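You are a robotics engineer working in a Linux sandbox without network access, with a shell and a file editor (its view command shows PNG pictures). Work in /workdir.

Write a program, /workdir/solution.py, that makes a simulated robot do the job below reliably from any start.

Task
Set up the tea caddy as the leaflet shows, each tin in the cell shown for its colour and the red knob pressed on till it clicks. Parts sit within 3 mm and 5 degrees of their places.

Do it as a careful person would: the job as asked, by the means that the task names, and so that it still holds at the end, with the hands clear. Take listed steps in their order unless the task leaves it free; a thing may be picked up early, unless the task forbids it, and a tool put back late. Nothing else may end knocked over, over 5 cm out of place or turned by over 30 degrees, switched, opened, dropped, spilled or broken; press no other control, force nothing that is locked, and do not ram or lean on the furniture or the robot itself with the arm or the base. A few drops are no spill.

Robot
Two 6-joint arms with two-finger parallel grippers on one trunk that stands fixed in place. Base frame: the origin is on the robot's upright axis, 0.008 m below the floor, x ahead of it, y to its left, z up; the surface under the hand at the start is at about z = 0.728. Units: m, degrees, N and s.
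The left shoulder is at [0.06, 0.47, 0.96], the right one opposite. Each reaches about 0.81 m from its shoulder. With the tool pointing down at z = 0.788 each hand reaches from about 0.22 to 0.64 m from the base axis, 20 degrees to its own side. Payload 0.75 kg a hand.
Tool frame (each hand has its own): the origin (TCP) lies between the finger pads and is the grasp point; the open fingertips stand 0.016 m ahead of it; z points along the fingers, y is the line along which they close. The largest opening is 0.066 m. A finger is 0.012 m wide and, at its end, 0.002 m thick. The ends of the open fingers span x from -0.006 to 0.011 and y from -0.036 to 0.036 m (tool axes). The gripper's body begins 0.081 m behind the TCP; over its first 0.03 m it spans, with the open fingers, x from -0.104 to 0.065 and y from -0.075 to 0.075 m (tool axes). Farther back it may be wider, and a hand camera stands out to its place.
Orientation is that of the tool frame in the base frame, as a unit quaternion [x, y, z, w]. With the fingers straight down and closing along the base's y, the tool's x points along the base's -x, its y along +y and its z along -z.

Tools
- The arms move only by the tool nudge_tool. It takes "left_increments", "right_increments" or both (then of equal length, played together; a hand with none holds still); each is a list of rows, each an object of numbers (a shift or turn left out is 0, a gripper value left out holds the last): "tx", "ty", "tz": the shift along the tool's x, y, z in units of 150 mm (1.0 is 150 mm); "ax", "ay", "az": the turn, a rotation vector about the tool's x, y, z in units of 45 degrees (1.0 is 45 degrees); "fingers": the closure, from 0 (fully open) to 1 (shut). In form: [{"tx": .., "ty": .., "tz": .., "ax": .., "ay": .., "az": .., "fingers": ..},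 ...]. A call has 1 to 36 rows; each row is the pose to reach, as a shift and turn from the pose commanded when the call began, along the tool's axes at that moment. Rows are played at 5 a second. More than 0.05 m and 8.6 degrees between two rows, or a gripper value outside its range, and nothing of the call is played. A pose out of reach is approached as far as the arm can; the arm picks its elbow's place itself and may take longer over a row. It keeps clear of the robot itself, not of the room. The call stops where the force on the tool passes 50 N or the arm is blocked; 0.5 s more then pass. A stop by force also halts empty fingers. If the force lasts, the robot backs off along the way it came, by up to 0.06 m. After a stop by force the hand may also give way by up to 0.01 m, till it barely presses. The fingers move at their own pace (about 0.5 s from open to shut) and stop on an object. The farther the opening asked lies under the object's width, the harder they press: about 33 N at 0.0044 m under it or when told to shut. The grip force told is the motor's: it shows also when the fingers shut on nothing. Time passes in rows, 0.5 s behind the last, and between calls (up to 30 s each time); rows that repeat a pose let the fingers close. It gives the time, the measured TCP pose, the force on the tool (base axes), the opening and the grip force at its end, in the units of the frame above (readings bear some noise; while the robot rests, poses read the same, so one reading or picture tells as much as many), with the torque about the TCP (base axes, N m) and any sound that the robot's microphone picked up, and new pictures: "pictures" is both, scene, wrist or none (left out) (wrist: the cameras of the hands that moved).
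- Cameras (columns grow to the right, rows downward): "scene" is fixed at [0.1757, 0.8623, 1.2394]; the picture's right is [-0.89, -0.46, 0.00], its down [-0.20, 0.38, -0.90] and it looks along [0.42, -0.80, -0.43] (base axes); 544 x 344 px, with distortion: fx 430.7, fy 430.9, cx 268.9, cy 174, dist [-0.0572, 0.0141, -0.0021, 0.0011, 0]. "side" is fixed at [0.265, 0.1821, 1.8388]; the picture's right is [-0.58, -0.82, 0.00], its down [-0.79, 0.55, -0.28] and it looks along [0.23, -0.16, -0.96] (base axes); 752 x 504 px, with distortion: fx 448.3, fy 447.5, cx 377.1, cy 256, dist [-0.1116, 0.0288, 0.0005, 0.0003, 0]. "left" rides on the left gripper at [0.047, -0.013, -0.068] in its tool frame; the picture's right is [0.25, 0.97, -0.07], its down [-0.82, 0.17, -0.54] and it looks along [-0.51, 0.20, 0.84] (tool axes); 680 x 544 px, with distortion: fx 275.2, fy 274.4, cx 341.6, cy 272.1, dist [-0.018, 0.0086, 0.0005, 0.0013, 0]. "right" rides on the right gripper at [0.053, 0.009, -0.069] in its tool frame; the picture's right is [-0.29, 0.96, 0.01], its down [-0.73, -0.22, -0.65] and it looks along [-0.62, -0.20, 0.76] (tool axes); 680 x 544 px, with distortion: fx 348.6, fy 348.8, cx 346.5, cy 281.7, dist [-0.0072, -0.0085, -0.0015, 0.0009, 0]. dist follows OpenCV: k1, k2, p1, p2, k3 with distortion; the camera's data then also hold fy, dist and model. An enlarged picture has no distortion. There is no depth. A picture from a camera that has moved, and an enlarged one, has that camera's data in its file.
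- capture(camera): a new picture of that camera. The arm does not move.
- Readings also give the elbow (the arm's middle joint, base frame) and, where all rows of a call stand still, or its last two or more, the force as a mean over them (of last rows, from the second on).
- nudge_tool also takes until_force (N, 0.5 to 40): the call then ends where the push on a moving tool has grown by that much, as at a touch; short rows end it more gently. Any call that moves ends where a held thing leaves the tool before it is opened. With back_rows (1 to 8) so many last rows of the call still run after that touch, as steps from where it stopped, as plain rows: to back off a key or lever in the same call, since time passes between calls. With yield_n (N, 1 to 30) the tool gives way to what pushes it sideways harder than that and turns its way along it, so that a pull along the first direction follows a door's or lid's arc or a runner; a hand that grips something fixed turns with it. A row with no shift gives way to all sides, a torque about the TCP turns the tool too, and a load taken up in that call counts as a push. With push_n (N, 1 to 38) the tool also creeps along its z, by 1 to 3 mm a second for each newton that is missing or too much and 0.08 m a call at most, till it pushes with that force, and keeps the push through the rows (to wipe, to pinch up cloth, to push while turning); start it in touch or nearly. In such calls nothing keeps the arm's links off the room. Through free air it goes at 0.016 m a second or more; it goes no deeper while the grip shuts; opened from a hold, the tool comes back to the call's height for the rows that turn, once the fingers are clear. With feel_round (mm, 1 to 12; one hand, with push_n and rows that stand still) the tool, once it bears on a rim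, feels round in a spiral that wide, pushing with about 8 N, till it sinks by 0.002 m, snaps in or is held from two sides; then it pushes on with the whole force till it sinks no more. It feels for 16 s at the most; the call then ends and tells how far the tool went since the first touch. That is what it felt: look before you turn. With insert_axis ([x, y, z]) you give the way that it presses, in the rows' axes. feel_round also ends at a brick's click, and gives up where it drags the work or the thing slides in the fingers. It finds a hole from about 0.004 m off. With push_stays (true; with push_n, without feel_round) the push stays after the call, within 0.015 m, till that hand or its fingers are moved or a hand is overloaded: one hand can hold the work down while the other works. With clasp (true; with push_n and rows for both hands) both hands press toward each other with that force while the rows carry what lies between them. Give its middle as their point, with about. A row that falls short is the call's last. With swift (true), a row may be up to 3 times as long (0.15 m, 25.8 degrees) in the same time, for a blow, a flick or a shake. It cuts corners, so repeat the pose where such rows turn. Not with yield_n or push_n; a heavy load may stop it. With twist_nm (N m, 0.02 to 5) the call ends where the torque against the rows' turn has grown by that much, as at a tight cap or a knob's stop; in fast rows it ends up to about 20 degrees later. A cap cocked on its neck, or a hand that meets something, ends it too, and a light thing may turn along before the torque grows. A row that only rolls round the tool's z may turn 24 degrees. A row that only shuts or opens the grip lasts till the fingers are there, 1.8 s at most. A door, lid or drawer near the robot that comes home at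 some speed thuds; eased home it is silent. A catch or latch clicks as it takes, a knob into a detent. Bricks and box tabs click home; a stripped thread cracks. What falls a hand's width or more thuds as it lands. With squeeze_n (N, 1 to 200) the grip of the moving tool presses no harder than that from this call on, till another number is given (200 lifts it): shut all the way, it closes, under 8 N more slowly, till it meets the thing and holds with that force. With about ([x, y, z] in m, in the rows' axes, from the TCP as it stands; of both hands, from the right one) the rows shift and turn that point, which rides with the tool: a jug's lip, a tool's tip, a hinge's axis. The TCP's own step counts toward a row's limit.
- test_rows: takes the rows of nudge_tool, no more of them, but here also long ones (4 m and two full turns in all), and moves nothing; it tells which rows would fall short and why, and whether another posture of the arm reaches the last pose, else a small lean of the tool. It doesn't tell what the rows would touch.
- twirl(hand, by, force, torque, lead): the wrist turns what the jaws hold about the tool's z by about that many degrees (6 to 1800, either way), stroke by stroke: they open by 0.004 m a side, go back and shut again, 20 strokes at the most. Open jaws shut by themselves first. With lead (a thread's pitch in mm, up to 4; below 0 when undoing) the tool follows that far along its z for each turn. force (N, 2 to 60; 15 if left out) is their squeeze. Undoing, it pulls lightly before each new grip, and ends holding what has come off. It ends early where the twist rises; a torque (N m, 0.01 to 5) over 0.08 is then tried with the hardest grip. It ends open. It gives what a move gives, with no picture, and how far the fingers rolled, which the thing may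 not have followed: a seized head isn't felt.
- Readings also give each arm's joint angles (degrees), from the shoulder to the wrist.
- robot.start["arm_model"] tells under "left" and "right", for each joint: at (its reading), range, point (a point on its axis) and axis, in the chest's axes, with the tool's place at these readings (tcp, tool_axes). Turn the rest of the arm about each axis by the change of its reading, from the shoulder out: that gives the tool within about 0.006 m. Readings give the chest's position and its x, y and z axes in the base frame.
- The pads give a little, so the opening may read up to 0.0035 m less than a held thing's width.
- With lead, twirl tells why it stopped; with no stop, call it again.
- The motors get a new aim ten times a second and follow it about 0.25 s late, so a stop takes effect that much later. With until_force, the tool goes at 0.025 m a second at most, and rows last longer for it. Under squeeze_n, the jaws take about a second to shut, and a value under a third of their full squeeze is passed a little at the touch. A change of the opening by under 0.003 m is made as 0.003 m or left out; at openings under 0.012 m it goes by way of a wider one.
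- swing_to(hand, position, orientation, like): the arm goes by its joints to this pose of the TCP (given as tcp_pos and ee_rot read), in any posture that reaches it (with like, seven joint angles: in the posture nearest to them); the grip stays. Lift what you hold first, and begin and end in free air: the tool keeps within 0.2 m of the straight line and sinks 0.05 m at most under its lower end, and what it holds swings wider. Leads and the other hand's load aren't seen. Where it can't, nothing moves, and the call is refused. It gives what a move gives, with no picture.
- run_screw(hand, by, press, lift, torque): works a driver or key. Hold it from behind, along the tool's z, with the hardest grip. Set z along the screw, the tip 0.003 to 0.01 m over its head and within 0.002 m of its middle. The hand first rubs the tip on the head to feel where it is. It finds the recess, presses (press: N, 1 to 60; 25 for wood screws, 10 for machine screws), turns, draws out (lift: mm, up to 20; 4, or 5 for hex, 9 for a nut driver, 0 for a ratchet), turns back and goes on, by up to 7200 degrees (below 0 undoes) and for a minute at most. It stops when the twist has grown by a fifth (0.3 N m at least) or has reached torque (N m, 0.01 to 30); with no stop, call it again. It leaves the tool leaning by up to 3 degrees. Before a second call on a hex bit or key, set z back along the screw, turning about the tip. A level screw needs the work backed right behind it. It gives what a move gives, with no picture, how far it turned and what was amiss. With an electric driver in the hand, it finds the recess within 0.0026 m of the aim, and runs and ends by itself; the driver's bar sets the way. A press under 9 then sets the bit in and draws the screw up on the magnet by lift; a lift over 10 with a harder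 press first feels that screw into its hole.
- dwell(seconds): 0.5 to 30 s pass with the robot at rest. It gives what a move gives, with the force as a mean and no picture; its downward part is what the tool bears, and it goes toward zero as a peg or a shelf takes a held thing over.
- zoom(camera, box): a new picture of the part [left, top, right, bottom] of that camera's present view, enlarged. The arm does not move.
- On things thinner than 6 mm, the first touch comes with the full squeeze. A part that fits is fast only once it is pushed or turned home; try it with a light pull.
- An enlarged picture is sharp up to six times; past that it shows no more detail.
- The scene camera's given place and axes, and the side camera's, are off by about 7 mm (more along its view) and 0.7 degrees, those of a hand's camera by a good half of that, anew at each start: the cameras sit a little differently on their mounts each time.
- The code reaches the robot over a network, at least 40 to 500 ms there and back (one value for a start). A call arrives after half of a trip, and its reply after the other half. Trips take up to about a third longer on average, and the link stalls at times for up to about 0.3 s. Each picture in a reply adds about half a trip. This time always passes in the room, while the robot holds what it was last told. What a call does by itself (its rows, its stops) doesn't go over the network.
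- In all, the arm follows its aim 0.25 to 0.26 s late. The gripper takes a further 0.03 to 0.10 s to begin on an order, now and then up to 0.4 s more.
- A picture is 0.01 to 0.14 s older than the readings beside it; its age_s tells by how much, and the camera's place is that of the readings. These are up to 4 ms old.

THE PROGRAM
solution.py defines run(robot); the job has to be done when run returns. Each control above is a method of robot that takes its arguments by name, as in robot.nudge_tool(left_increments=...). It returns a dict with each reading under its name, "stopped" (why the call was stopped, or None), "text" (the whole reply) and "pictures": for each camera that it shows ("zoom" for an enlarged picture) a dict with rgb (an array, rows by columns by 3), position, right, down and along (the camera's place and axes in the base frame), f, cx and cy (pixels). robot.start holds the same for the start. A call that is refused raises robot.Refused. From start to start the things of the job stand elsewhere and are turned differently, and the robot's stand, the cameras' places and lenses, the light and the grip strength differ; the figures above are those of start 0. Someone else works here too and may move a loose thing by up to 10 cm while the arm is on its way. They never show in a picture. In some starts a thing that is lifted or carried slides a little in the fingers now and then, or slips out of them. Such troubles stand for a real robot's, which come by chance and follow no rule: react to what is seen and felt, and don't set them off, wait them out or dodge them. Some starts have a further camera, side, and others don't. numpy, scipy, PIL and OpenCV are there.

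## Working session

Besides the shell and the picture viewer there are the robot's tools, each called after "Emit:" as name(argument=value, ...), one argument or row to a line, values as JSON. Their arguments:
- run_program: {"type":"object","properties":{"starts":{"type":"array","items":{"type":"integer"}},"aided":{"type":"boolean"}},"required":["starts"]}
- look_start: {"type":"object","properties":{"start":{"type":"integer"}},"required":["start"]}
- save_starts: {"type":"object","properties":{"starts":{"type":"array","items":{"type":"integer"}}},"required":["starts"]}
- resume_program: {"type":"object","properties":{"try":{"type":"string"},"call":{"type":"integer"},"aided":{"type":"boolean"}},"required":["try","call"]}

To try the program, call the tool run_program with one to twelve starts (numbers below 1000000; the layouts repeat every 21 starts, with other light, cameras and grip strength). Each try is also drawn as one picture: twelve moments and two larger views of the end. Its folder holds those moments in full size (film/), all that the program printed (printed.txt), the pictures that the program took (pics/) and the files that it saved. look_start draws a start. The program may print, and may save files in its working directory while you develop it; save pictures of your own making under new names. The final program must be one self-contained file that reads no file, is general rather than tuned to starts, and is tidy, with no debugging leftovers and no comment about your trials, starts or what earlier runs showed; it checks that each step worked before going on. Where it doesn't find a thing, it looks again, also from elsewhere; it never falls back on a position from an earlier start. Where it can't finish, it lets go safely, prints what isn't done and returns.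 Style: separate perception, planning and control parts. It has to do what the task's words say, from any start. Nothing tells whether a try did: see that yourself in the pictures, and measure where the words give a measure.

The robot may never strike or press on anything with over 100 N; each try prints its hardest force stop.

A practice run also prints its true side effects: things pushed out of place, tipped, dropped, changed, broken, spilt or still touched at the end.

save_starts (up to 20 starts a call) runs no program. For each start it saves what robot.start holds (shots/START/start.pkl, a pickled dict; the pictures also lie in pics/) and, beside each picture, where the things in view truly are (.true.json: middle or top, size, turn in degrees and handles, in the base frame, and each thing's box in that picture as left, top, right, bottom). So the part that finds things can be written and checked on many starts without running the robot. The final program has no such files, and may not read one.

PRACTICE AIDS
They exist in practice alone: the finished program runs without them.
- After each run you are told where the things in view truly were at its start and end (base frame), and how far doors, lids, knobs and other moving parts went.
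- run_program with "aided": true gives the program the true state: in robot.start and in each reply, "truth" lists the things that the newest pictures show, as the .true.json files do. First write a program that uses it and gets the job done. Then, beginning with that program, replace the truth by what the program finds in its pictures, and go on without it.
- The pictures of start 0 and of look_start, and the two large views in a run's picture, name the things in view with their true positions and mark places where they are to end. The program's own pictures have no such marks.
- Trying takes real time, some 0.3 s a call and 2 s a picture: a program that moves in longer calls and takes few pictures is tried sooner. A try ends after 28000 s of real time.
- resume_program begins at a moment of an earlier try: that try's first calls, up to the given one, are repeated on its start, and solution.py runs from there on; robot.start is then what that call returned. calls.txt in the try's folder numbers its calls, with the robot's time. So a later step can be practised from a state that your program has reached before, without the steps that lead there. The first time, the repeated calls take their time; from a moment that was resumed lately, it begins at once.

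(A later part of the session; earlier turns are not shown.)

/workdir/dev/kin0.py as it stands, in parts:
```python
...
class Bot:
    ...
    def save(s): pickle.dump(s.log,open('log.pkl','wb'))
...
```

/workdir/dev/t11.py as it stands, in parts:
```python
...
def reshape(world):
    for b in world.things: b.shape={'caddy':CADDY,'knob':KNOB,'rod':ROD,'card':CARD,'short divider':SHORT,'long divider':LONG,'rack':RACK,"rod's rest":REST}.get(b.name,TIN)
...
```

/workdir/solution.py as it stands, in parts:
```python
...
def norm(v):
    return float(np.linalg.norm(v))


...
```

Emit:
run_program(
  starts=[434,435,436,437,438,439,440,441,443,444,445,463],
)

```text
start 434: the program ran to its end; ended at 1473 s after 971 calls; force stops 0; side effects: none; picture: runs/071_start434/film.png
truly, at the start (base frame, m): tea caddy middle [0.588, -0.034, 0.805], turned -101.0 degrees; short divider middle [0.4, 0.203, 0.759], turned -64.0 degrees; short divider middle [0.432, 0.226, 0.759], turned -64.0 degrees; short divider middle [0.466, 0.243, 0.759], turned -64.0 degrees; long divider middle [0.501, 0.26, 0.759], turned -64.0 degrees; tea menu card middle [0.535, 0.276, 0.793], turned -64.0 degrees; assam tea tin middle [0.385, -0.289, 0.771], turned -103.0 degrees; green tea tin middle [0.627, -0.341, 0.771], turned -106.0 degrees; chamomile tea tin middle [0.354, -0.346, 0.771], turned -105.0 degrees; mint tea tin middle [0.621, -0.273, 0.771], turned -126.0 degrees; rooibos tea tin middle [0.648, -0.453, 0.771], turned -114.0 degrees; berry tea tin middle [0.499, -0.358, 0.771], turned -79.0 degrees; jasmine tea tin middle [0.53, -0.294, 0.771], turned -102.0 degrees; chai tea tin middle [0.56, -0.453, 0.771], turned -107.0 degrees; caddy handle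 middle [0.412, -0.065, 0.753], turned 172.0 degrees; handle knob middle [0.528, -0.212, 0.74], turned -84.0 degrees
truly, at the end (base frame, m): tea caddy middle [0.286, 0.022, 0.805], turned -90.0 degrees; short divider middle [0.28, -0.041, 0.759], turned -180.0 degrees; short divider middle [0.279, 0.022, 0.759], turned 0.0 degrees; short divider middle [0.279, 0.084, 0.759], turned 0.0 degrees; long divider middle [0.28, 0.022, 0.759], turned -90.0 degrees; tea menu card middle [0.353, 0.022, 0.814], turned -90.0 degrees; assam tea tin middle [0.25, 0.115, 0.778], turned -72.0 degrees; green tea tin middle [0.25, 0.053, 0.778], turned -105.0 degrees; chamomile tea tin middle [0.25, -0.009, 0.778], turned -90.0 degrees; mint tea tin middle [0.25, -0.072, 0.778], turned 174.0 degrees; rooibos tea tin middle [0.311, 0.116, 0.778], turned -69.0 degrees; berry tea tin middle [0.31, 0.053, 0.778], turned 116.0 degrees; jasmine tea tin middle [0.312, -0.01, 0.778], turned -87.0 degrees; chai tea tin middle [0.311, -0.071, 0.778], turned 163.0 degrees; caddy handle middle [0.279, 0.019, 0.859], turned -180.0 degrees; handle knob middle [0.279, 0.175, 0.859], turned 0.0 degrees
Trouble: stopped in row 7 (right hand): the held thing left the tool; the commanded pose is now the measured one.
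Trouble: stopped in row 8 (left hand): the held thing left the tool; the commanded pose is now the measured one.
The caddy is set up, and the knob has clicked.

start 435: the program ran to its end; ended at 1219 s after 835 calls; force stops 0; side effects: none; picture: runs/071_start435/film.png
truly, at the start (base frame, m): tea caddy middle [0.566, -0.054, 0.797], turned -88.0 degrees; short divider middle [0.377, 0.236, 0.746], turned -71.0 degrees; short divider middle [0.416, 0.25, 0.746], turned -71.0 degrees; short divider middle [0.456, 0.264, 0.746], turned -71.0 degrees; long divider middle [0.496, 0.277, 0.746], turned -71.0 degrees; tea menu card middle [0.536, 0.291, 0.783], turned -71.0 degrees; assam tea tin middle [0.27, -0.369, 0.759], turned -112.0 degrees; green tea tin middle [0.352, -0.31, 0.759], turned -117.0 degrees; chamomile tea tin middle [0.48, -0.374, 0.759], turned -105.0 degrees; mint tea tin middle [0.709, -0.309, 0.759], turned -138.0 degrees; rooibos tea tin middle [0.519, -0.26, 0.759], turned -72.0 degrees; berry tea tin middle [0.675, -0.421, 0.759], turned -79.0 degrees; jasmine tea tin middle [0.597, -0.311, 0.759], turned -127.0 degrees; chai tea tin middle [0.581, -0.512, 0.759], turned -102.0 degrees; caddy handle middle [0.425, -0.041, 0.739], turned 170.0 degrees; handle knob middle [0.357, -0.233, 0.725], turned -119.0 degrees
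truly, at the end (base frame, m): tea caddy middle [0.284, 0.005, 0.797], turned -90.0 degrees; short divider middle [0.277, -0.063, 0.746], turned -180.0 degrees; short divider middle [0.277, 0.006, 0.746], turned 0.0 degrees; short divider middle [0.277, 0.074, 0.746], turned 0.0 degrees; long divider middle [0.278, 0.006, 0.746], turned -90.0 degrees; tea menu card middle [0.358, 0.006, 0.807], turned -90.0 degrees; assam tea tin middle [0.243, 0.108, 0.768], turned 63.0 degrees; green tea tin middle [0.243, 0.04, 0.768], turned -102.0 degrees; chamomile tea tin middle [0.244, -0.03, 0.768], turned -76.0 degrees; mint tea tin middle [0.245, -0.099, 0.768], turned 117.0 degrees; rooibos tea tin middle [0.311, 0.108, 0.768], turned 167.0 degrees; berry tea tin middle [0.311, 0.039, 0.768], turned -50.0 degrees; jasmine tea tin middle [0.312, -0.029, 0.768], turned -112.0 degrees; chai tea tin middle [0.312, -0.097, 0.768], turned 169.0 degrees; caddy handle middle [0.277, 0.002, 0.856], turned -180.0 degrees; handle knob middle [0.276, 0.173, 0.856], turned -180.0 degrees
Trouble: stopped in row 7 (right hand): the held thing left the tool; the commanded pose is now the measured one.
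The caddy is set up, and the knob has clicked.

start 436: the program ran to its end; ended at 1218 s after 795 calls; force stops 0; side effects: none; picture: runs/071_start436/film.png
truly, at the start (base frame, m): tea caddy middle [0.584, -0.062, 0.791], turned -90.0 degrees; short divider middle [0.463, 0.266, 0.745], turned -64.0 degrees; short divider middle [0.497, 0.283, 0.745], turned -64.0 degrees; short divider middle [0.531, 0.299, 0.745], turned -64.0 degrees; long divider middle [0.565, 0.316, 0.745], turned -64.0 degrees; tea menu card middle [0.599, 0.332, 0.779], turned -64.0 degrees; assam tea tin middle [0.646, -0.398, 0.757], turned -117.0 degrees; green tea tin middle [0.582, -0.486, 0.757], turned -105.0 degrees; chamomile tea tin middle [0.587, -0.285, 0.757], turned -49.0 degrees; mint tea tin middle [0.49, -0.381, 0.757], turned -105.0 degrees; rooibos tea tin middle [0.709, -0.152, 0.757], turned -83.0 degrees; berry tea tin middle [0.412, -0.367, 0.757], turned -34.0 degrees; jasmine tea tin middle [0.33, -0.331, 0.757], turned -134.0 degrees; chai tea tin middle [0.387, -0.436, 0.757], turned -53.0 degrees; caddy handle middle [0.439, -0.052, 0.739], turned 1.0 degrees; handle knob middle [0.445, -0.286, 0.727], turned -79.0 degrees
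truly, at the end (base frame, m): tea caddy middle [0.295, 0.021, 0.791], turned -90.0 degrees; short divider middle [0.289, -0.04, 0.745], turned -180.0 degrees; short divider middle [0.289, 0.021, 0.745], turned 0.0 degrees; short divider middle [0.289, 0.082, 0.745], turned -180.0 degrees; long divider middle [0.29, 0.02, 0.745], turned 90.0 degrees; tea menu card middle [0.362, 0.02, 0.799], turned -90.0 degrees; assam tea tin middle [0.258, 0.112, 0.764], turned -58.0 degrees; green tea tin middle [0.259, 0.051, 0.764], turned -61.0 degrees; chamomile tea tin middle [0.259, -0.01, 0.764], turned -19.0 degrees; mint tea tin middle [0.258, -0.071, 0.764], turned -166.0 degrees; rooibos tea tin middle [0.32, 0.112, 0.764], turned -68.0 degrees; berry tea tin middle [0.32, 0.051, 0.764], turned 159.0 degrees; jasmine tea tin middle [0.321, -0.01, 0.764], turned -89.0 degrees; chai tea tin middle [0.32, -0.071, 0.764], turned -143.0 degrees; caddy handle middle [0.288, 0.017, 0.843], turned 0.0 degrees; handle knob middle [0.288, 0.171, 0.843], turned 0.0 degrees
The caddy is set up, and the knob has clicked.

start 437: the program ran to its end; ended at 1159 s after 813 calls; force stops 0; side effects: none; picture: runs/071_start437/film.png
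truly, at the start (base frame, m): tea caddy middle [0.582, -0.119, 0.805], turned -118.0 degrees; short divider middle [0.436, 0.274, 0.757], turned -94.0 degrees; short divider middle [0.476, 0.27, 0.757], turned -94.0 degrees; short divider middle [0.515, 0.267, 0.757], turned -94.0 degrees; long divider middle [0.554, 0.264, 0.757], turned -94.0 degrees; tea menu card middle [0.594, 0.261, 0.792], turned -94.0 degrees; assam tea tin middle [0.595, -0.309, 0.77], turned -99.0 degrees; green tea tin middle [0.712, -0.264, 0.77], turned -77.0 degrees; chamomile tea tin middle [0.615, -0.503, 0.77], turned -54.0 degrees; mint tea tin middle [0.337, -0.354, 0.77], turned -122.0 degrees; rooibos tea tin middle [0.374, -0.521, 0.77], turned -76.0 degrees; berry tea tin middle [0.481, -0.386, 0.77], turned -64.0 degrees; jasmine tea tin middle [0.671, -0.424, 0.77], turned -81.0 degrees; chai tea tin middle [0.565, -0.394, 0.77], turned -105.0 degrees; caddy handle middle [0.422, 0.0, 0.745], turned 153.0 degrees; handle knob middle [0.306, -0.219, 0.738], turned -117.0 degrees
truly, at the end (base frame, m): tea caddy middle [0.291, 0.037, 0.805], turned -90.0 degrees; short divider middle [0.285, -0.027, 0.757], turned 0.0 degrees; short divider middle [0.285, 0.037, 0.757], turned 0.0 degrees; short divider middle [0.285, 0.101, 0.757], turned 0.0 degrees; long divider middle [0.286, 0.037, 0.757], turned -90.0 degrees; tea menu card middle [0.36, 0.036, 0.814], turned -90.0 degrees; assam tea tin middle [0.254, 0.131, 0.778], turned -54.0 degrees; green tea tin middle [0.254, 0.069, 0.778], turned -17.0 degrees; chamomile tea tin middle [0.253, 0.005, 0.778], turned -9.0 degrees; mint tea tin middle [0.253, -0.06, 0.778], turned 162.0 degrees; rooibos tea tin middle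 [0.318, 0.133, 0.778], turned 179.0 degrees; berry tea tin middle [0.318, 0.069, 0.778], turned 131.0 degrees; jasmine tea tin middle [0.317, 0.004, 0.778], turned -51.0 degrees; chai tea tin middle [0.316, -0.059, 0.778], turned 150.0 degrees; caddy handle middle [0.284, 0.033, 0.86], turned 180.0 degrees; handle knob middle [0.285, 0.193, 0.86], turned 180.0 degrees
Trouble: the orange tin has swivelled in the fingers.
The caddy is set up, and the knob has clicked.

start 438: the program ran to its end; ended at 1378 s after 959 calls; force stops 0; side effects: none; picture: runs/071_start438/film.png
truly, at the start (base frame, m): tea caddy middle [0.575, 0.031, 0.793], turned -91.0 degrees; short divider middle [0.505, 0.352, 0.744], turned -86.0 degrees; short divider middle [0.544, 0.356, 0.744], turned -86.0 degrees; short divider middle [0.584, 0.359, 0.744], turned -86.0 degrees; long divider middle [0.624, 0.357, 0.744], turned -86.0 degrees; tea menu card middle [0.664, 0.365, 0.78], turned -86.0 degrees; assam tea tin middle [0.682, -0.363, 0.757], turned -132.0 degrees; green tea tin middle [0.437, -0.389, 0.757], turned -142.0 degrees; chamomile tea tin middle [0.709, -0.188, 0.757], turned -34.0 degrees; mint tea tin middle [0.634, -0.217, 0.757], turned -97.0 degrees; rooibos tea tin middle [0.51, -0.365, 0.757], turned -86.0 degrees; berry tea tin middle [0.496, -0.253, 0.757], turned -66.0 degrees; jasmine tea tin middle [0.335, -0.244, 0.757], turned -120.0 degrees; chai tea tin middle [0.611, -0.333, 0.757], turned -72.0 degrees; caddy handle middle [0.424, 0.015, 0.738], turned -173.0 degrees; handle knob middle [0.306, -0.024, 0.725], turned -73.0 degrees
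truly, at the end (base frame, m): tea caddy middle [0.285, 0.02, 0.793], turned -90.0 degrees; short divider middle [0.278, -0.044, 0.744], turned -180.0 degrees; short divider middle [0.279, 0.021, 0.744], turned 0.0 degrees; short divider middle [0.278, 0.085, 0.744], turned 180.0 degrees; long divider middle [0.279, 0.02, 0.744], turned -90.0 degrees; tea menu card middle [0.354, 0.021, 0.802], turned -90.0 degrees; assam tea tin middle [0.247, 0.119, 0.765], turned -87.0 degrees; green tea tin middle [0.246, 0.052, 0.765], turned -113.0 degrees; chamomile tea tin middle [0.247, -0.011, 0.765], turned 85.0 degrees; mint tea tin middle [0.247, -0.075, 0.765], turned 172.0 degrees; rooibos tea tin middle [0.31, 0.117, 0.765], turned -85.0 degrees; berry tea tin middle [0.311, 0.052, 0.765], turned 113.0 degrees; jasmine tea tin middle [0.311, -0.012, 0.765], turned -135.0 degrees; chai tea tin middle [0.312, -0.076, 0.765], turned -177.0 degrees; caddy handle middle [0.278, 0.017, 0.848], turned -180.0 degrees; handle knob middle [0.278, 0.179, 0.848], turned 0.0 degrees
The caddy is set up, and the knob has clicked.

start 439: the program ran to its end; ended at 1380 s after 894 calls; force stops 0; side effects: none; picture: runs/071_start439/film.png
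truly, at the start (base frame, m): tea caddy middle [0.572, -0.029, 0.796], turned -95.0 degrees; short divider middle [0.417, 0.301, 0.75], turned -114.0 degrees; short divider middle [0.455, 0.298, 0.75], turned -114.0 degrees; short divider middle [0.49, 0.282, 0.75], turned -114.0 degrees; long divider middle [0.524, 0.267, 0.75], turned -114.0 degrees; tea menu card middle [0.558, 0.252, 0.783], turned -114.0 degrees; assam tea tin middle [0.744, -0.302, 0.762], turned -92.0 degrees; green tea tin middle [0.571, -0.458, 0.762], turned -139.0 degrees; chamomile tea tin middle [0.643, -0.437, 0.762], turned -32.0 degrees; mint tea tin middle [0.398, -0.338, 0.762], turned -95.0 degrees; rooibos tea tin middle [0.687, -0.161, 0.762], turned -73.0 degrees; berry tea tin middle [0.62, -0.247, 0.762], turned -38.0 degrees; jasmine tea tin middle [0.296, -0.3, 0.762], turned -113.0 degrees; chai tea tin middle [0.532, -0.336, 0.762], turned -114.0 degrees; caddy handle middle [0.415, -0.02, 0.744], turned -172.0 degrees; handle knob middle [0.466, -0.291, 0.732], turned -81.0 degrees
truly, at the end (base frame, m): tea caddy middle [0.28, 0.024, 0.796], turned -90.0 degrees; short divider middle [0.276, -0.037, 0.75], turned -180.0 degrees; short divider middle [0.275, 0.024, 0.75], turned -180.0 degrees; short divider middle [0.275, 0.085, 0.75], turned 0.0 degrees; long divider middle [0.275, 0.023, 0.75], turned -89.0 degrees; tea menu card middle [0.346, 0.023, 0.804], turned -90.0 degrees; assam tea tin middle [0.245, 0.114, 0.769], turned -14.0 degrees; green tea tin middle [0.245, 0.054, 0.769], turned -95.0 degrees; chamomile tea tin middle [0.246, -0.007, 0.769], turned 12.0 degrees; mint tea tin middle [0.245, -0.067, 0.769], turned -155.0 degrees; rooibos tea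 tin middle [0.305, 0.115, 0.769], turned -56.0 degrees; berry tea tin middle [0.304, 0.055, 0.769], turned -24.0 degrees; jasmine tea tin middle [0.306, -0.006, 0.769], turned -159.0 degrees; chai tea tin middle [0.306, -0.069, 0.769], turned 141.0 degrees; caddy handle middle [0.274, 0.02, 0.848], turned -180.0 degrees; handle knob middle [0.273, 0.173, 0.848], turned 0.0 degrees
Trouble: the rod isn't where it was expected.
The caddy is set up, and the knob has clicked.

start 440: the program ran to its end; ended at 1136 s after 782 calls; force stops 0; side effects: none; picture: runs/071_start440/film.png
truly, at the start (base frame, m): tea caddy middle [0.616, 0.052, 0.8], turned -84.0 degrees; short divider middle [0.398, 0.317, 0.754], turned -80.0 degrees; short divider middle [0.433, 0.335, 0.754], turned -80.0 degrees; short divider middle [0.471, 0.341, 0.754], turned -80.0 degrees; long divider middle [0.508, 0.348, 0.754], turned -80.0 degrees; tea menu card middle [0.545, 0.354, 0.788], turned -80.0 degrees; assam tea tin middle [0.548, -0.279, 0.766], turned -106.0 degrees; green tea tin middle [0.691, -0.268, 0.766], turned -131.0 degrees; chamomile tea tin middle [0.535, -0.206, 0.766], turned -28.0 degrees; mint tea tin middle [0.374, -0.205, 0.766], turned -103.0 degrees; rooibos tea tin middle [0.721, -0.212, 0.766], turned -67.0 degrees; berry tea tin middle [0.598, -0.341, 0.766], turned -80.0 degrees; jasmine tea tin middle [0.404, -0.305, 0.766], turned -80.0 degrees; chai tea tin middle [0.732, -0.313, 0.766], turned -89.0 degrees; caddy handle middle [0.432, 0.048, 0.748], turned -170.0 degrees; handle knob middle [0.438, -0.226, 0.735], turned -67.0 degrees
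truly, at the end (base frame, m): tea caddy middle [0.283, 0.022, 0.8], turned -89.0 degrees; short divider middle [0.278, -0.039, 0.754], turned -179.0 degrees; short divider middle [0.278, 0.022, 0.754], turned 1.0 degrees; short divider middle [0.277, 0.084, 0.754], turned 1.0 degrees; long divider middle [0.278, 0.023, 0.754], turned -89.0 degrees; tea menu card middle [0.351, 0.022, 0.809], turned -89.0 degrees; assam tea tin middle [0.246, 0.114, 0.773], turned -75.0 degrees; green tea tin middle [0.245, 0.052, 0.773], turned -74.0 degrees; chamomile tea tin middle [0.247, -0.009, 0.773], turned -12.0 degrees; mint tea tin middle [0.247, -0.071, 0.773], turned 167.0 degrees; rooibos tea tin middle [0.308, 0.115, 0.773], turned -35.0 degrees; berry tea tin middle [0.307, 0.053, 0.773], turned -49.0 degrees; jasmine tea tin middle [0.308, -0.009, 0.773], turned -80.0 degrees; chai tea tin middle [0.31, -0.07, 0.773], turned -74.0 degrees; caddy handle middle [0.276, 0.019, 0.853], turned -179.0 degrees; handle knob middle [0.275, 0.173, 0.853], turned 1.0 degrees
Trouble: the right hand can't reach its place.
The caddy is set up, and the knob has clicked.

start 441: the program ran to its end; ended at 1214 s after 735 calls; force stops 0; side effects: none; picture: runs/071_start441/film.png
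truly, at the start (base frame, m): tea caddy middle [0.593, -0.031, 0.812], turned -86.0 degrees; short divider middle [0.392, 0.352, 0.76], turned -93.0 degrees; short divider middle [0.435, 0.35, 0.76], turned -93.0 degrees; short divider middle [0.477, 0.348, 0.76], turned -93.0 degrees; long divider middle [0.52, 0.346, 0.76], turned -93.0 degrees; tea menu card middle [0.562, 0.344, 0.798], turned -93.0 degrees; assam tea tin middle [0.436, -0.408, 0.774], turned -80.0 degrees; green tea tin middle [0.694, -0.243, 0.774], turned -101.0 degrees; chamomile tea tin middle [0.569, -0.23, 0.774], turned -109.0 degrees; mint tea tin middle [0.544, -0.38, 0.774], turned -92.0 degrees; rooibos tea tin middle [0.514, -0.31, 0.774], turned -72.0 degrees; berry tea tin middle [0.353, -0.251, 0.774], turned -64.0 degrees; jasmine tea tin middle [0.63, -0.431, 0.774], turned -91.0 degrees; chai tea tin middle [0.68, -0.339, 0.774], turned -92.0 degrees; caddy handle middle [0.407, 0.02, 0.754], turned 167.0 degrees; handle knob middle [0.484, -0.215, 0.739], turned -127.0 degrees
truly, at the end (base frame, m): tea caddy middle [0.282, 0.042, 0.812], turned -90.0 degrees; short divider middle [0.276, -0.028, 0.76], turned 180.0 degrees; short divider middle [0.275, 0.042, 0.76], turned 0.0 degrees; short divider middle [0.275, 0.111, 0.76], turned 180.0 degrees; long divider middle [0.275, 0.041, 0.76], turned 90.0 degrees; tea menu card middle [0.356, 0.041, 0.821], turned -90.0 degrees; assam tea tin middle [0.24, 0.145, 0.782], turned 130.0 degrees; green tea tin middle [0.241, 0.076, 0.782], turned -115.0 degrees; chamomile tea tin middle [0.242, 0.007, 0.782], turned -95.0 degrees; mint tea tin middle [0.241, -0.061, 0.782], turned -152.0 degrees; rooibos tea tin middle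 [0.309, 0.145, 0.782], turned -12.0 degrees; berry tea tin middle [0.31, 0.076, 0.782], turned 116.0 degrees; jasmine tea tin middle [0.309, 0.007, 0.782], turned -61.0 degrees; chai tea tin middle [0.309, -0.061, 0.782], turned 132.0 degrees; caddy handle middle [0.275, 0.038, 0.871], turned 180.0 degrees; handle knob middle [0.275, 0.211, 0.871], turned 0.0 degrees
The caddy is set up, and the knob has clicked.

start 443: the program ran to its end; ended at 1541 s after 901 calls; force stops 0; side effects: none; picture: runs/071_start443/film.png
truly, at the start (base frame, m): tea caddy middle [0.6, 0.033, 0.803], turned -107.0 degrees; short divider middle [0.471, 0.421, 0.753], turned -105.0 degrees; short divider middle [0.511, 0.411, 0.753], turned -105.0 degrees; short divider middle [0.55, 0.4, 0.753], turned -105.0 degrees; long divider middle [0.589, 0.389, 0.753], turned -105.0 degrees; tea menu card middle [0.628, 0.378, 0.789], turned -105.0 degrees; assam tea tin middle [0.53, -0.171, 0.766], turned -107.0 degrees; green tea tin middle [0.571, -0.383, 0.766], turned -109.0 degrees; chamomile tea tin middle [0.439, -0.347, 0.766], turned -49.0 degrees; mint tea tin middle [0.726, -0.233, 0.766], turned -131.0 degrees; rooibos tea tin middle [0.747, -0.349, 0.766], turned -117.0 degrees; berry tea tin middle [0.631, -0.163, 0.766], turned -63.0 degrees; jasmine tea tin middle [0.437, -0.26, 0.766], turned -119.0 degrees; chai tea tin middle [0.557, -0.261, 0.766], turned -82.0 degrees; caddy handle middle [0.446, 0.045, 0.747], turned 176.0 degrees; handle knob middle [0.414, -0.19, 0.733], turned -103.0 degrees
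truly, at the end (base frame, m): tea caddy middle [0.299, 0.026, 0.802], turned -91.0 degrees; short divider middle [0.292, -0.04, 0.753], turned -1.0 degrees; short divider middle [0.294, 0.026, 0.753], turned 179.0 degrees; short divider middle [0.295, 0.092, 0.753], turned -1.0 degrees; long divider middle [0.294, 0.026, 0.753], turned -91.0 degrees; tea menu card middle [0.371, 0.024, 0.812], turned -91.0 degrees; assam tea tin middle [0.264, 0.126, 0.774], turned -78.0 degrees; green tea tin middle [0.262, 0.059, 0.774], turned -80.0 degrees; chamomile tea tin middle [0.261, -0.006, 0.774], turned -20.0 degrees; mint tea tin middle [0.258, -0.073, 0.774], turned 122.0 degrees; rooibos tea tin middle [0.33, 0.124, 0.774], turned -88.0 degrees; berry tea tin middle [0.327, 0.059, 0.774], turned -64.0 degrees; jasmine tea tin middle [0.325, -0.007, 0.774], turned -120.0 degrees; chai tea tin middle [0.324, -0.074, 0.774], turned 157.0 degrees; caddy handle middle [0.292, 0.023, 0.859], turned 179.0 degrees; handle knob middle [0.296, 0.188, 0.859], turned 179.0 degrees
Trouble: the caddy isn't where it was expected.
The caddy is set up, and the knob has clicked.

start 444: the program ran to its end; ended at 1297 s after 999 calls; force stops 0; side effects: none; picture: runs/071_start444/film.png
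truly, at the start (base frame, m): tea caddy middle [0.598, 0.059, 0.79], turned -105.0 degrees; short divider middle [0.495, 0.379, 0.745], turned -82.0 degrees; short divider middle [0.533, 0.378, 0.745], turned -82.0 degrees; short divider middle [0.568, 0.4, 0.745], turned -82.0 degrees; long divider middle [0.607, 0.388, 0.745], turned -82.0 degrees; tea menu card middle [0.644, 0.393, 0.778], turned -82.0 degrees; assam tea tin middle [0.612, -0.118, 0.757], turned -117.0 degrees; green tea tin middle [0.391, -0.284, 0.757], turned -118.0 degrees; chamomile tea tin middle [0.484, -0.338, 0.757], turned -111.0 degrees; mint tea tin middle [0.523, -0.252, 0.757], turned -150.0 degrees; rooibos tea tin middle [0.471, -0.094, 0.757], turned -99.0 degrees; berry tea tin middle [0.613, -0.269, 0.757], turned -126.0 degrees; jasmine tea tin middle [0.637, -0.378, 0.757], turned -136.0 degrees; chai tea tin middle [0.344, -0.161, 0.757], turned -119.0 degrees; caddy handle middle [0.463, 0.111, 0.739], turned -7.0 degrees; handle knob middle [0.434, -0.161, 0.727], turned -106.0 degrees
truly, at the end (base frame, m): tea caddy middle [0.299, 0.023, 0.79], turned -89.0 degrees; short divider middle [0.295, -0.038, 0.745], turned -179.0 degrees; short divider middle [0.294, 0.023, 0.745], turned 1.0 degrees; short divider middle [0.293, 0.084, 0.745], turned -179.0 degrees; long divider middle [0.294, 0.022, 0.745], turned -89.0 degrees; tea menu card middle [0.367, 0.025, 0.799], turned -89.0 degrees; assam tea tin middle [0.262, 0.114, 0.764], turned -86.0 degrees; green tea tin middle [0.264, 0.052, 0.764], turned -101.0 degrees; chamomile tea tin middle [0.265, -0.008, 0.764], turned -80.0 degrees; mint tea tin middle [0.265, -0.069, 0.764], turned 136.0 degrees; rooibos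 tea tin middle [0.324, 0.115, 0.764], turned -111.0 degrees; berry tea tin middle [0.324, 0.053, 0.764], turned -109.0 degrees; jasmine tea tin middle [0.326, -0.007, 0.764], turned -120.0 degrees; chai tea tin middle [0.325, -0.068, 0.764], turned 107.0 degrees; caddy handle middle [0.293, 0.02, 0.842], turned 1.0 degrees; handle knob middle [0.291, 0.172, 0.842], turned -179.0 degrees
The caddy is set up, and the knob has clicked.

start 445: the program ran to its end; ended at 1574 s after 1152 calls; force stops 0; side effects: none; picture: runs/071_start445/film.png
truly, at the start (base frame, m): tea caddy middle [0.621, 0.12, 0.812], turned -84.0 degrees; short divider middle [0.428, 0.393, 0.761], turned -72.0 degrees; short divider middle [0.467, 0.406, 0.761], turned -72.0 degrees; short divider middle [0.507, 0.419, 0.761], turned -72.0 degrees; long divider middle [0.547, 0.432, 0.761], turned -72.0 degrees; tea menu card middle [0.587, 0.445, 0.799], turned -72.0 degrees; assam tea tin middle [0.576, -0.214, 0.774], turned -131.0 degrees; green tea tin middle [0.718, -0.124, 0.774], turned -73.0 degrees; chamomile tea tin middle [0.652, -0.342, 0.774], turned -43.0 degrees; mint tea tin middle [0.612, -0.104, 0.774], turned -100.0 degrees; rooibos tea tin middle [0.672, -0.252, 0.774], turned -87.0 degrees; berry tea tin middle [0.494, -0.327, 0.774], turned -74.0 degrees; jasmine tea tin middle [0.423, -0.168, 0.774], turned -101.0 degrees; chai tea tin middle [0.751, -0.238, 0.774], turned -110.0 degrees; caddy handle middle [0.478, 0.102, 0.755], turned -1.0 degrees; handle knob middle [0.366, 0.022, 0.741], turned -112.0 degrees
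truly, at the end (base frame, m): tea caddy middle [0.302, 0.023, 0.812], turned -91.0 degrees; short divider middle [0.295, -0.045, 0.761], turned 179.0 degrees; short divider middle [0.295, 0.023, 0.761], turned -1.0 degrees; short divider middle [0.297, 0.091, 0.761], turned 179.0 degrees; long divider middle [0.295, 0.023, 0.761], turned -91.0 degrees; tea menu card middle [0.375, 0.022, 0.822], turned -90.0 degrees; assam tea tin middle [0.263, 0.125, 0.783], turned -102.0 degrees; green tea tin middle [0.261, 0.056, 0.783], turned -28.0 degrees; chamomile tea tin middle [0.261, -0.01, 0.783], turned 4.0 degrees; mint tea tin middle [0.261, -0.079, 0.783], turned 139.0 degrees; rooibos tea tin middle [0.33, 0.124, 0.783], turned -56.0 degrees; berry tea tin middle [0.331, 0.057, 0.783], turned -130.0 degrees; jasmine tea tin middle [0.331, -0.01, 0.783], turned -127.0 degrees; chai tea tin middle [0.328, -0.079, 0.783], turned 40.0 degrees; caddy handle middle [0.296, 0.019, 0.87], turned -1.0 degrees; handle knob middle [0.297, 0.19, 0.87], turned -1.0 degrees
Trouble: stopped in row 22 (right hand): the held thing left the tool; the commanded pose is now the measured one.
Trouble: the right hand can't reach its place.
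Trouble: the right hand can't reach its place.
Trouble: the right hand can't reach its place.
Trouble: the right hand can't reach its place.
The caddy is set up, and the knob has clicked.

start 463: the program ran to its end; ended at 1304 s after 916 calls; force stops 0; side effects: none; picture: runs/071_start463/film.png
truly, at the start (base frame, m): tea caddy middle [0.593, 0.037, 0.805], turned -91.0 degrees; short divider middle [0.523, 0.42, 0.754], turned -117.0 degrees; short divider middle [0.561, 0.4, 0.754], turned -117.0 degrees; short divider middle [0.599, 0.381, 0.754], turned -117.0 degrees; long divider middle [0.637, 0.362, 0.754], turned -117.0 degrees; tea menu card middle [0.674, 0.342, 0.791], turned -117.0 degrees; assam tea tin middle [0.357, -0.154, 0.767], turned -141.0 degrees; green tea tin middle [0.743, -0.331, 0.767], turned -86.0 degrees; chamomile tea tin middle [0.618, -0.352, 0.767], turned -73.0 degrees; mint tea tin middle [0.415, -0.393, 0.767], turned -149.0 degrees; rooibos tea tin middle [0.672, -0.25, 0.767], turned -117.0 degrees; berry tea tin middle [0.578, -0.204, 0.767], turned -79.0 degrees; jasmine tea tin middle [0.587, -0.277, 0.767], turned -167.0 degrees; chai tea tin middle [0.717, -0.165, 0.767], turned -96.0 degrees; caddy handle middle [0.435, 0.049, 0.747], turned 11.0 degrees; handle knob middle [0.492, -0.157, 0.733], turned -127.0 degrees
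truly, at the end (base frame, m): tea caddy middle [0.289, 0.018, 0.805], turned -91.0 degrees; short divider middle [0.282, -0.051, 0.754], turned -1.0 degrees; short divider middle [0.282, 0.018, 0.754], turned 179.0 degrees; short divider middle [0.283, 0.087, 0.754], turned -1.0 degrees; long divider middle [0.283, 0.018, 0.754], turned 89.0 degrees; tea menu card middle [0.363, 0.017, 0.815], turned -91.0 degrees; assam tea tin middle [0.249, 0.122, 0.775], turned -156.0 degrees; green tea tin middle [0.248, 0.052, 0.775], turned -11.0 degrees; chamomile tea tin middle [0.248, -0.014, 0.775], turned -44.0 degrees; mint tea tin middle [0.247, -0.085, 0.775], turned 151.0 degrees; rooibos tea tin middle [0.317, 0.121, 0.775], turned -87.0 degrees; berry tea tin middle [0.318, 0.051, 0.775], turned -109.0 degrees; jasmine tea tin middle [0.317, -0.016, 0.775], turned -152.0 degrees; chai tea tin middle [0.317, -0.086, 0.775], turned 39.0 degrees; caddy handle middle [0.282, 0.014, 0.864], turned -1.0 degrees; handle knob middle [0.284, 0.187, 0.864], turned -1.0 degrees
The caddy is set up, and the knob has clicked.
```

```bash
cd /workdir && cat > dev/m071.py <<'EOF'
import numpy as np
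# caddy, 3 shorts, long, card, assam, green, chamomile, mint, rooibos, berry, jasmine, chai, handle, knob (x y in mm)
D={434:"286 22 280 -41 279 22 279 84 280 22 353 22 250 115 250 53 250 -9 250 -72 311 116 310 53 312 -10 311 -71 279 19 279 175",
435:"284 5 277 -63 277 6 277 74 278 6 358 6 243 108 243 40 244 -30 245 -99 311 108 311 39 312 -29 312 -97 277 2 276 173",
436:"295 21 289 -40 289 21 289 82 290 20 362 20 258 112 259 51 259 -10 258 -71 320 112 320 51 321 -10 320 -71 288 17 288 171",
437:"291 37 285 -27 285 37 285 101 286 37 360 36 254 131 254 69 253 5 253 -60 318 133 318 69 317 4 316 -59 284 33 285 193",
438:"285 20 278 -44 279 21 278 85 279 20 354 21 247 119 246 52 247 -11 247 -75 310 117 311 52 311 -12 312 -76 278 17 278 179",
439:"280 24 276 -37 275 24 275 85 275 23 346 23 245 114 245 54 246 -7 245 -67 305 115 304 55 306 -6 306 -69 274 20 273 173",
440:"283 22 278 -39 278 22 277 84 278 23 351 22 246 114 245 52 247 -9 247 -71 308 115 307 53 308 -9 310 -70 276 19 275 173",
441:"282 42 276 -28 275 42 275 111 275 41 356 41 240 145 241 76 242 7 241 -61 309 145 310 76 309 7 309 -61 275 38 275 211",
443:"299 26 292 -40 294 26 295 92 294 26 371 24 264 126 262 59 261 -6 258 -73 330 124 327 59 325 -7 324 -74 292 23 296 188",
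444:"299 23 295 -38 294 23 293 84 294 22 367 25 262 114 264 52 265 -8 265 -69 324 115 324 53 326 -7 325 -68 293 20 291 172",
445:"302 23 295 -45 295 23 297 91 295 23 375 22 263 125 261 56 261 -10 261 -79 330 124 331 57 331 -10 328 -79 296 19 297 190",
463:"289 18 282 -51 282 18 283 87 283 18 363 17 249 122 248 52 248 -14 247 -85 317 121 318 51 317 -16 317 -86 282 14 284 187"}
for k,s in D.items():
    P=np.array(s.split(),float).reshape(-1,2); o=P[1:5].mean(0); sc=(P[3,1]-P[1,1])/130
    A=np.vstack([P[1:5],P[14:]+(0.4,0)]); a=np.polyfit(A[:,1],A[:,0],1)[0]
    L=(P-o)@np.array([[1,a],[-a,1]])
    cells=np.array([(x,y) for x in(-32.5,32.5) for y in (97.5,32.5,-32.5,-97.5)])*sc
    e=np.linalg.norm(L[6:14]-cells,axis=1)
    print(k,'scale %.3f'%sc,'tins',np.round(e,1),'card',np.round(L[5]-(76*sc,0),1),'handle y %.1f'%L[14,1],'knob %.1f'%(L[15,1]-L[14,1]-162.5*sc))
EOF
python3 dev/m071.py; python3 - <<'EOF'
from PIL import Image
S=[434,435,436,437,438,439,440,441,443,444,445,463]
W=Image.new('RGB',(4*480,3*300))
for i,s in enumerate(S):
    W.paste(Image.open(f'/workdir/runs/071_start{s}/film.png').crop((960,400,1280,600)).resize((480,300)),(i%4*480,i//4*300))
W.save('/workdir/v/a.png')
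EOF
ls runs/071_start445 runs/071_start445/film; cmp solution.py bak/solution_071.py && echo same
```

```text
434 scale 0.962 tins [2.  1.8 1.8 1.5 0.6 0.7 1.3 0.9] card [0.4 0.1] handle y -2.7 knob -0.2
435 scale 1.054 tins [0.5 0.2 1.6 2.5 0.6 1.2 0.7 0.2] card [ 0.7 -0.1] handle y -3.7 knob -0.2
436 scale 0.938 tins [0.5 0.4 0.2 1.1 0.6 0.5 1.2 0.3] card [ 1.4 -1. ] handle y -3.7 knob 1.5
437 scale 0.985 tins [2.1 0.7 0.2 1.1 0.6 0.7 1.  1.1] card [-0.1 -0.9] handle y -4.0 knob 0.0
438 scale 0.992 tins [1.9 0.8 1.1 1.5 0.8 0.8 0.4 1.2] card [0.1 0.5] handle y -3.5 knob 0.8
439 scale 0.938 tins [1.5 0.6 0.9 1.3 0.6 1.5 0.4 1.7] card [-0.6 -1.5] handle y -3.7 knob 0.5
440 scale 0.946 tins [0.4 1.9 0.5 1.4 0.6 1.3 1.4 0.7] card [ 1.3 -1.4] handle y -3.5 knob 0.3
441 scale 1.069 tins [0.8 0.6 1.5 1.8 1.2 0.3 1.1 2.1] card [-0.5 -0.6] handle y -3.5 knob -0.8
443 scale 1.015 tins [1.4 0.9 0.9 1.1 1.4 0.8 1.3 0.9] card [ 0.1 -0.5] handle y -3.0 knob 0.1
444 scale 0.938 tins [0.3 1.2 1.  0.2 1.  0.7 1.  1. ] card [1.7 1. ] handle y -2.7 knob -0.5
445 scale 1.046 tins [0.5 1.6 0.6 0.8 0.9 1.2 2.3 0.5] card [ 0.  -0.1] handle y -4.0 knob 1.0
463 scale 1.062 tins [0.2 0.9 2.2 0.1 1.1 1.3 0.9 1.1] card [-0.2 -0.2] handle y -4.0 knob 0.5
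runs/071_start445:
calls.txt
film
film.png
pics
printed.txt
solution.py

runs/071_start445/film:
00_0s.png
01_46s.png
02_124s.png
03_179s.png
04_259s.png
05_369s.png
06_564s.png
07_784s.png
08_969s.png
09_1137s.png
10_1404s.png
11_1574s.png
same
```

View /workdir/v/a.png

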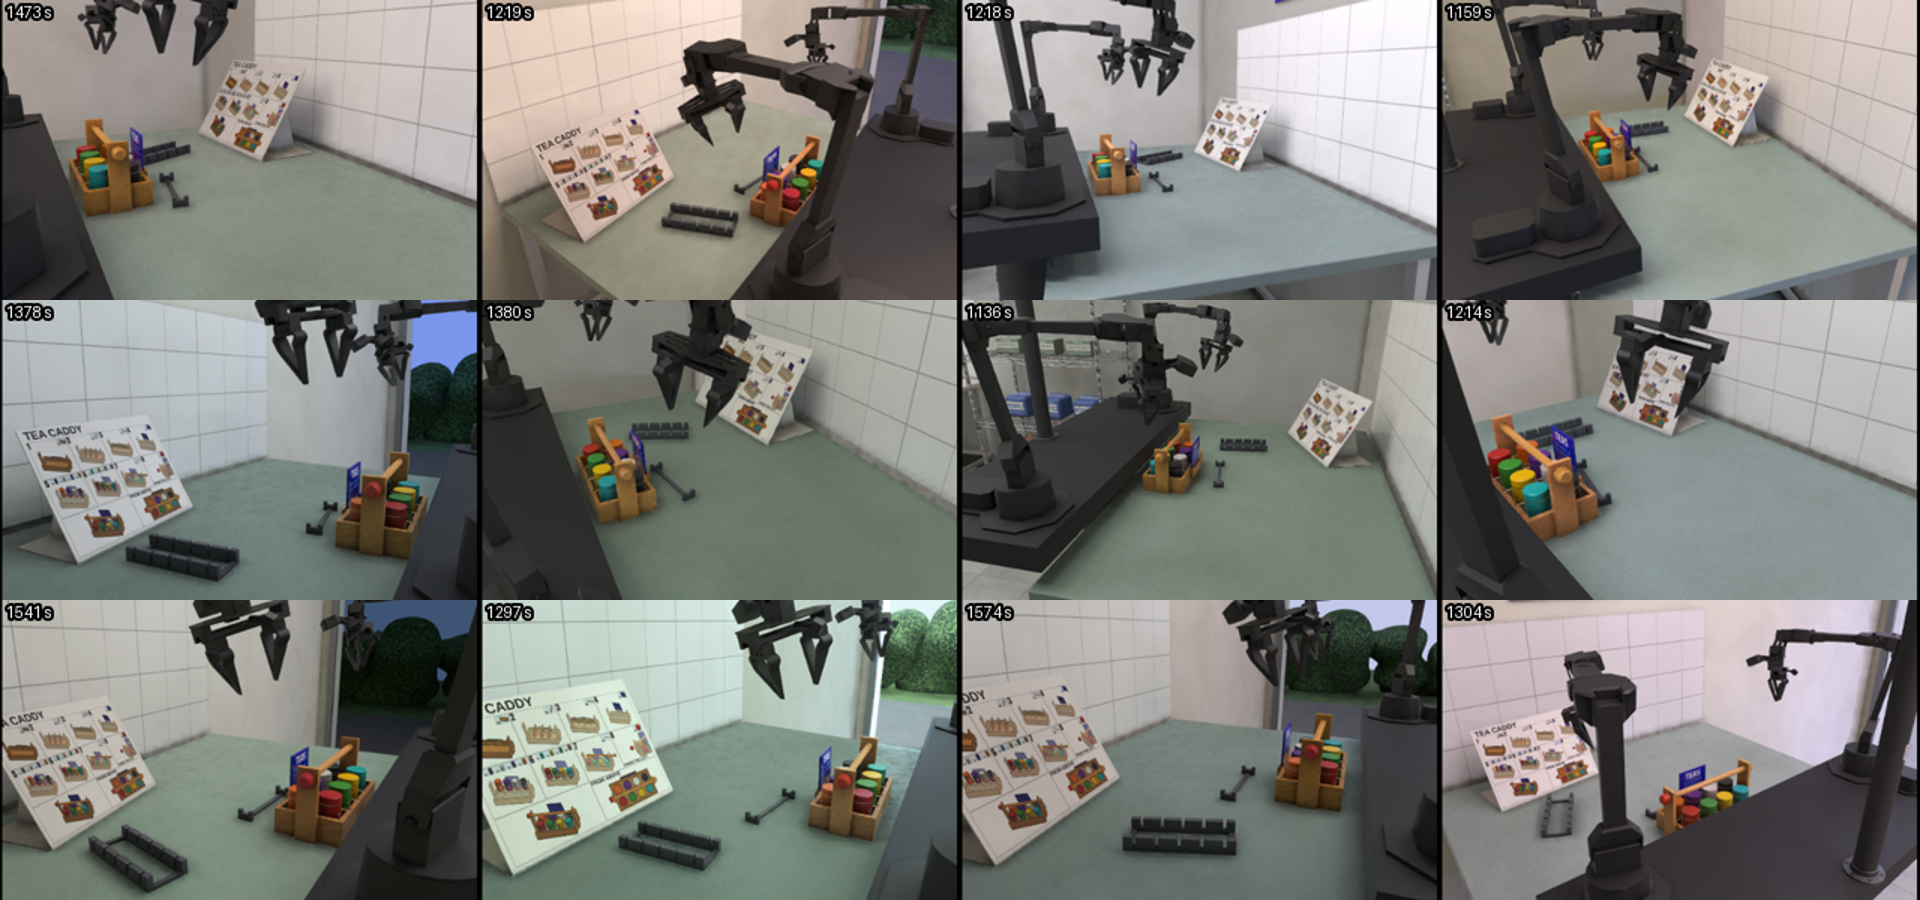

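```bash
cd /workdir && grep -l "reach its place" runs/*/printed.txt | tr '\n' ' '; echo; grep -n "reach its place" -B32 -A10 src/*.py | cut -d- -f3- | cut -c1-140 | head -120; sed -n 40,110p src/d_kinematics.py
```

```text
runs/036_start213/printed.txt runs/039_start249/printed.txt runs/044_start323/printed.txt runs/044_start328/printed.txt runs/046_start323/printed.txt runs/067_start1/printed.txt runs/067_start11/printed.txt runs/067_start16/printed.txt runs/067_start18/printed.txt runs/067_start8/printed.txt runs/068_start11/printed.txt runs/071_start440/printed.txt runs/071_start445/printed.txt 
        chain = Chain(name, start)
        super().__init__(chain, chain.read(start), start[name + "_gripper_width"])
        self.name, self.held, self.taken, self.exit = name, None, None, None
        self.aim, self.heading = self.neutral(self.q), np.zeros(6)
        self.forget_leads()

    def forget_leads(self):
        self.leads = {sign: sign * FRICTION for sign in (-1, 1)}

    def grips(self, thickness):
        return max(thickness - 5 * MM, 1.2 * MM) < self.width < thickness + 4 * MM

    def neutral(self, q):
        return q - DROOP * self.chain.levers(q)

    def slack_aim(self):
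        return self.neutral(self.q) + (self.leads[1] + self.leads[-1]) / 2

    def pressing_aim(self, force, point=PINCH, q=None):
        """The aim at which the tool, with the joints at q, presses with this force."""
        q = self.q if q is None else q
        bend = self.chain.jacobian(q + self.chain.error(q), point)[:3].T @ force / STIFFNESS
        slack = (self.leads[1] - self.leads[-1]) / 2
        return self.neutral(q) + self.leads[-1] + slack + bend + np.clip(2 * bend, -slack, slack)

    def adopt_trim(self):
        self.trim = inverse(self.chain.forward(self.q + self.chain.error(self.q))) @ self.tool.local

    def line(self, goal, step=6 * MM):
        """Joint readings along the straight way to the goal."""
        poses = [T @ inverse(self.trim) for T in steps_between(self.tool.T, goal, step)]
        if self.chain.strain(poses[-1]) > 1.25:
src/i_control.py:60:            raise Trouble(f"the {self.name} hand can't reach its place")
        return [self.chain.readings_for(T) for T in poses]

    def aims_for(self, path):
        """The motors' aims that draw the joints along a path of readings; the first takes up the slack."""
        aims, aim, resting = [], self.aim, self.q
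        self.heading = np.zeros(6)
        for q in path:
            moves = np.abs(q - resting) > FINEST
            lead = np.where(q > resting, self.leads[1], self.leads[-1])
            if not aims:
        axes = np.array([Z, upper[:3, 1], fore[:3, 1], fore[:3, 2], fore[:3, :3] @ turn(Z * q[3]) @ Y, tool[:3, 2]])
        pivots = np.array([self.shoulder] * 2 + [fore[:3, 3]] * 2 + [apply(fore, Z * FOREARM)] * 2)
        return np.vstack([np.cross(axes, apply(tool, point) - pivots).T, axes.T])

    def wrist(self, T):
        return T[:3, 3] - HAND * T[:3, 2] - self.shoulder

    def solve(self, T):
        w = self.wrist(T)
        bend = np.arccos(np.clip((w @ w - UPPER_ARM ** 2 - FOREARM ** 2) / (2 * UPPER_ARM * FOREARM), -1, 1))
        lean = np.arctan2(norm(w[:2]), w[2]) - np.arctan2(FOREARM * np.sin(bend), UPPER_ARM + FOREARM * np.cos(bend))
        waist = np.arctan2(w[1], w[0])
        M = (turn(Z * waist) @ turn(Y * (lean + bend))).T @ T[:3, :3]
        return np.array([waist, lean - CRANK, bend + CRANK, np.arctan2(M[1, 2], M[0, 2]),
                         np.arccos(np.clip(M[2, 2], -1, 1)), np.arctan2(M[2, 1], -M[2, 0])])

    def read(self, reply):
        """The joint readings, sharpened by the finer reading of the tool's pose."""
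        q = np.array(reply[self.name + "_joint angles"])[MOVING_JOINTS] * self.signs * DEG
        T = self.forward(q)
        gap = np.r_[reply[self.name + "_tcp_pos"] - T[:3, 3],
                    rotvec(Rotation.from_quat(reply[self.name + "_ee_rot"]).as_matrix() @ T[:3, :3].T)]
        J, weights = self.jacobian(q), np.repeat([200.0, 1.0], 3)
        return q + np.linalg.solve(J.T * weights @ J + np.eye(6), J.T @ (weights * gap))

    def levers(self, q):
        """The lever of the hand's weight about each joint."""
        return -self.jacobian(q, (-0.01, 0, -0.1))[2]

    def error(self, q):
        return self.offsets + self.sag * self.levers(q)

    def readings_for(self, T):
        """The joint readings at which the tool truly stands at T."""
        q = self.solve(T)
        return q - self.error(q - self.offsets)

    def strain(self, T):
        """0 for an easy posture, 1 where the arm's range ends."""
        reach = norm(self.wrist(T))
        if reach > UPPER_ARM + FOREARM:
            return 1 + (reach - REACH) / 0.03
        q = self.solve(T) - self.offsets
        room = np.minimum(q - self.limits[:, 0], self.limits[:, 1] - q).min()
        return max(0, 1 + (reach - REACH) / 0.03, 1 - (room - 3 * DEG) / (12 * DEG), 1 + (0.2 - reach) / 0.04)


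class Limb:
    """The bodies of an arm at one moment. trim is what a picture has added to the tool's pose."""

    def __init__(self, chain, q, width):
        self.chain, self.q, self.width, self.trim = chain, q, width, pose()
        self.tool = Body("hand", chain.palm, "grey", pose())
        self.camera = Frame(chain.mount, self.tool)
        self.fingers = [Body("finger", shape, "grey", pose(), parent=self.tool) for shape in FINGERS]
        self.links = [Body("arm", shape, "grey", pose()) for shape in LINKS]
        self.bodies = [self.tool, *self.fingers, *self.links]
        self.outer = [self.tool, *self.fingers, self.links[1]]
        self.place()

    def place(self):
        self.links[0].local, self.links[1].local, tool = self.chain.frames(self.q + self.chain.error(self.q))
        self.tool.local, self.camera.local = tool @ self.trim, self.chain.mount
        for finger, side in zip(self.fingers, (-1, 1)):
            finger.local = shift(side * self.width / 2 * Y)
```

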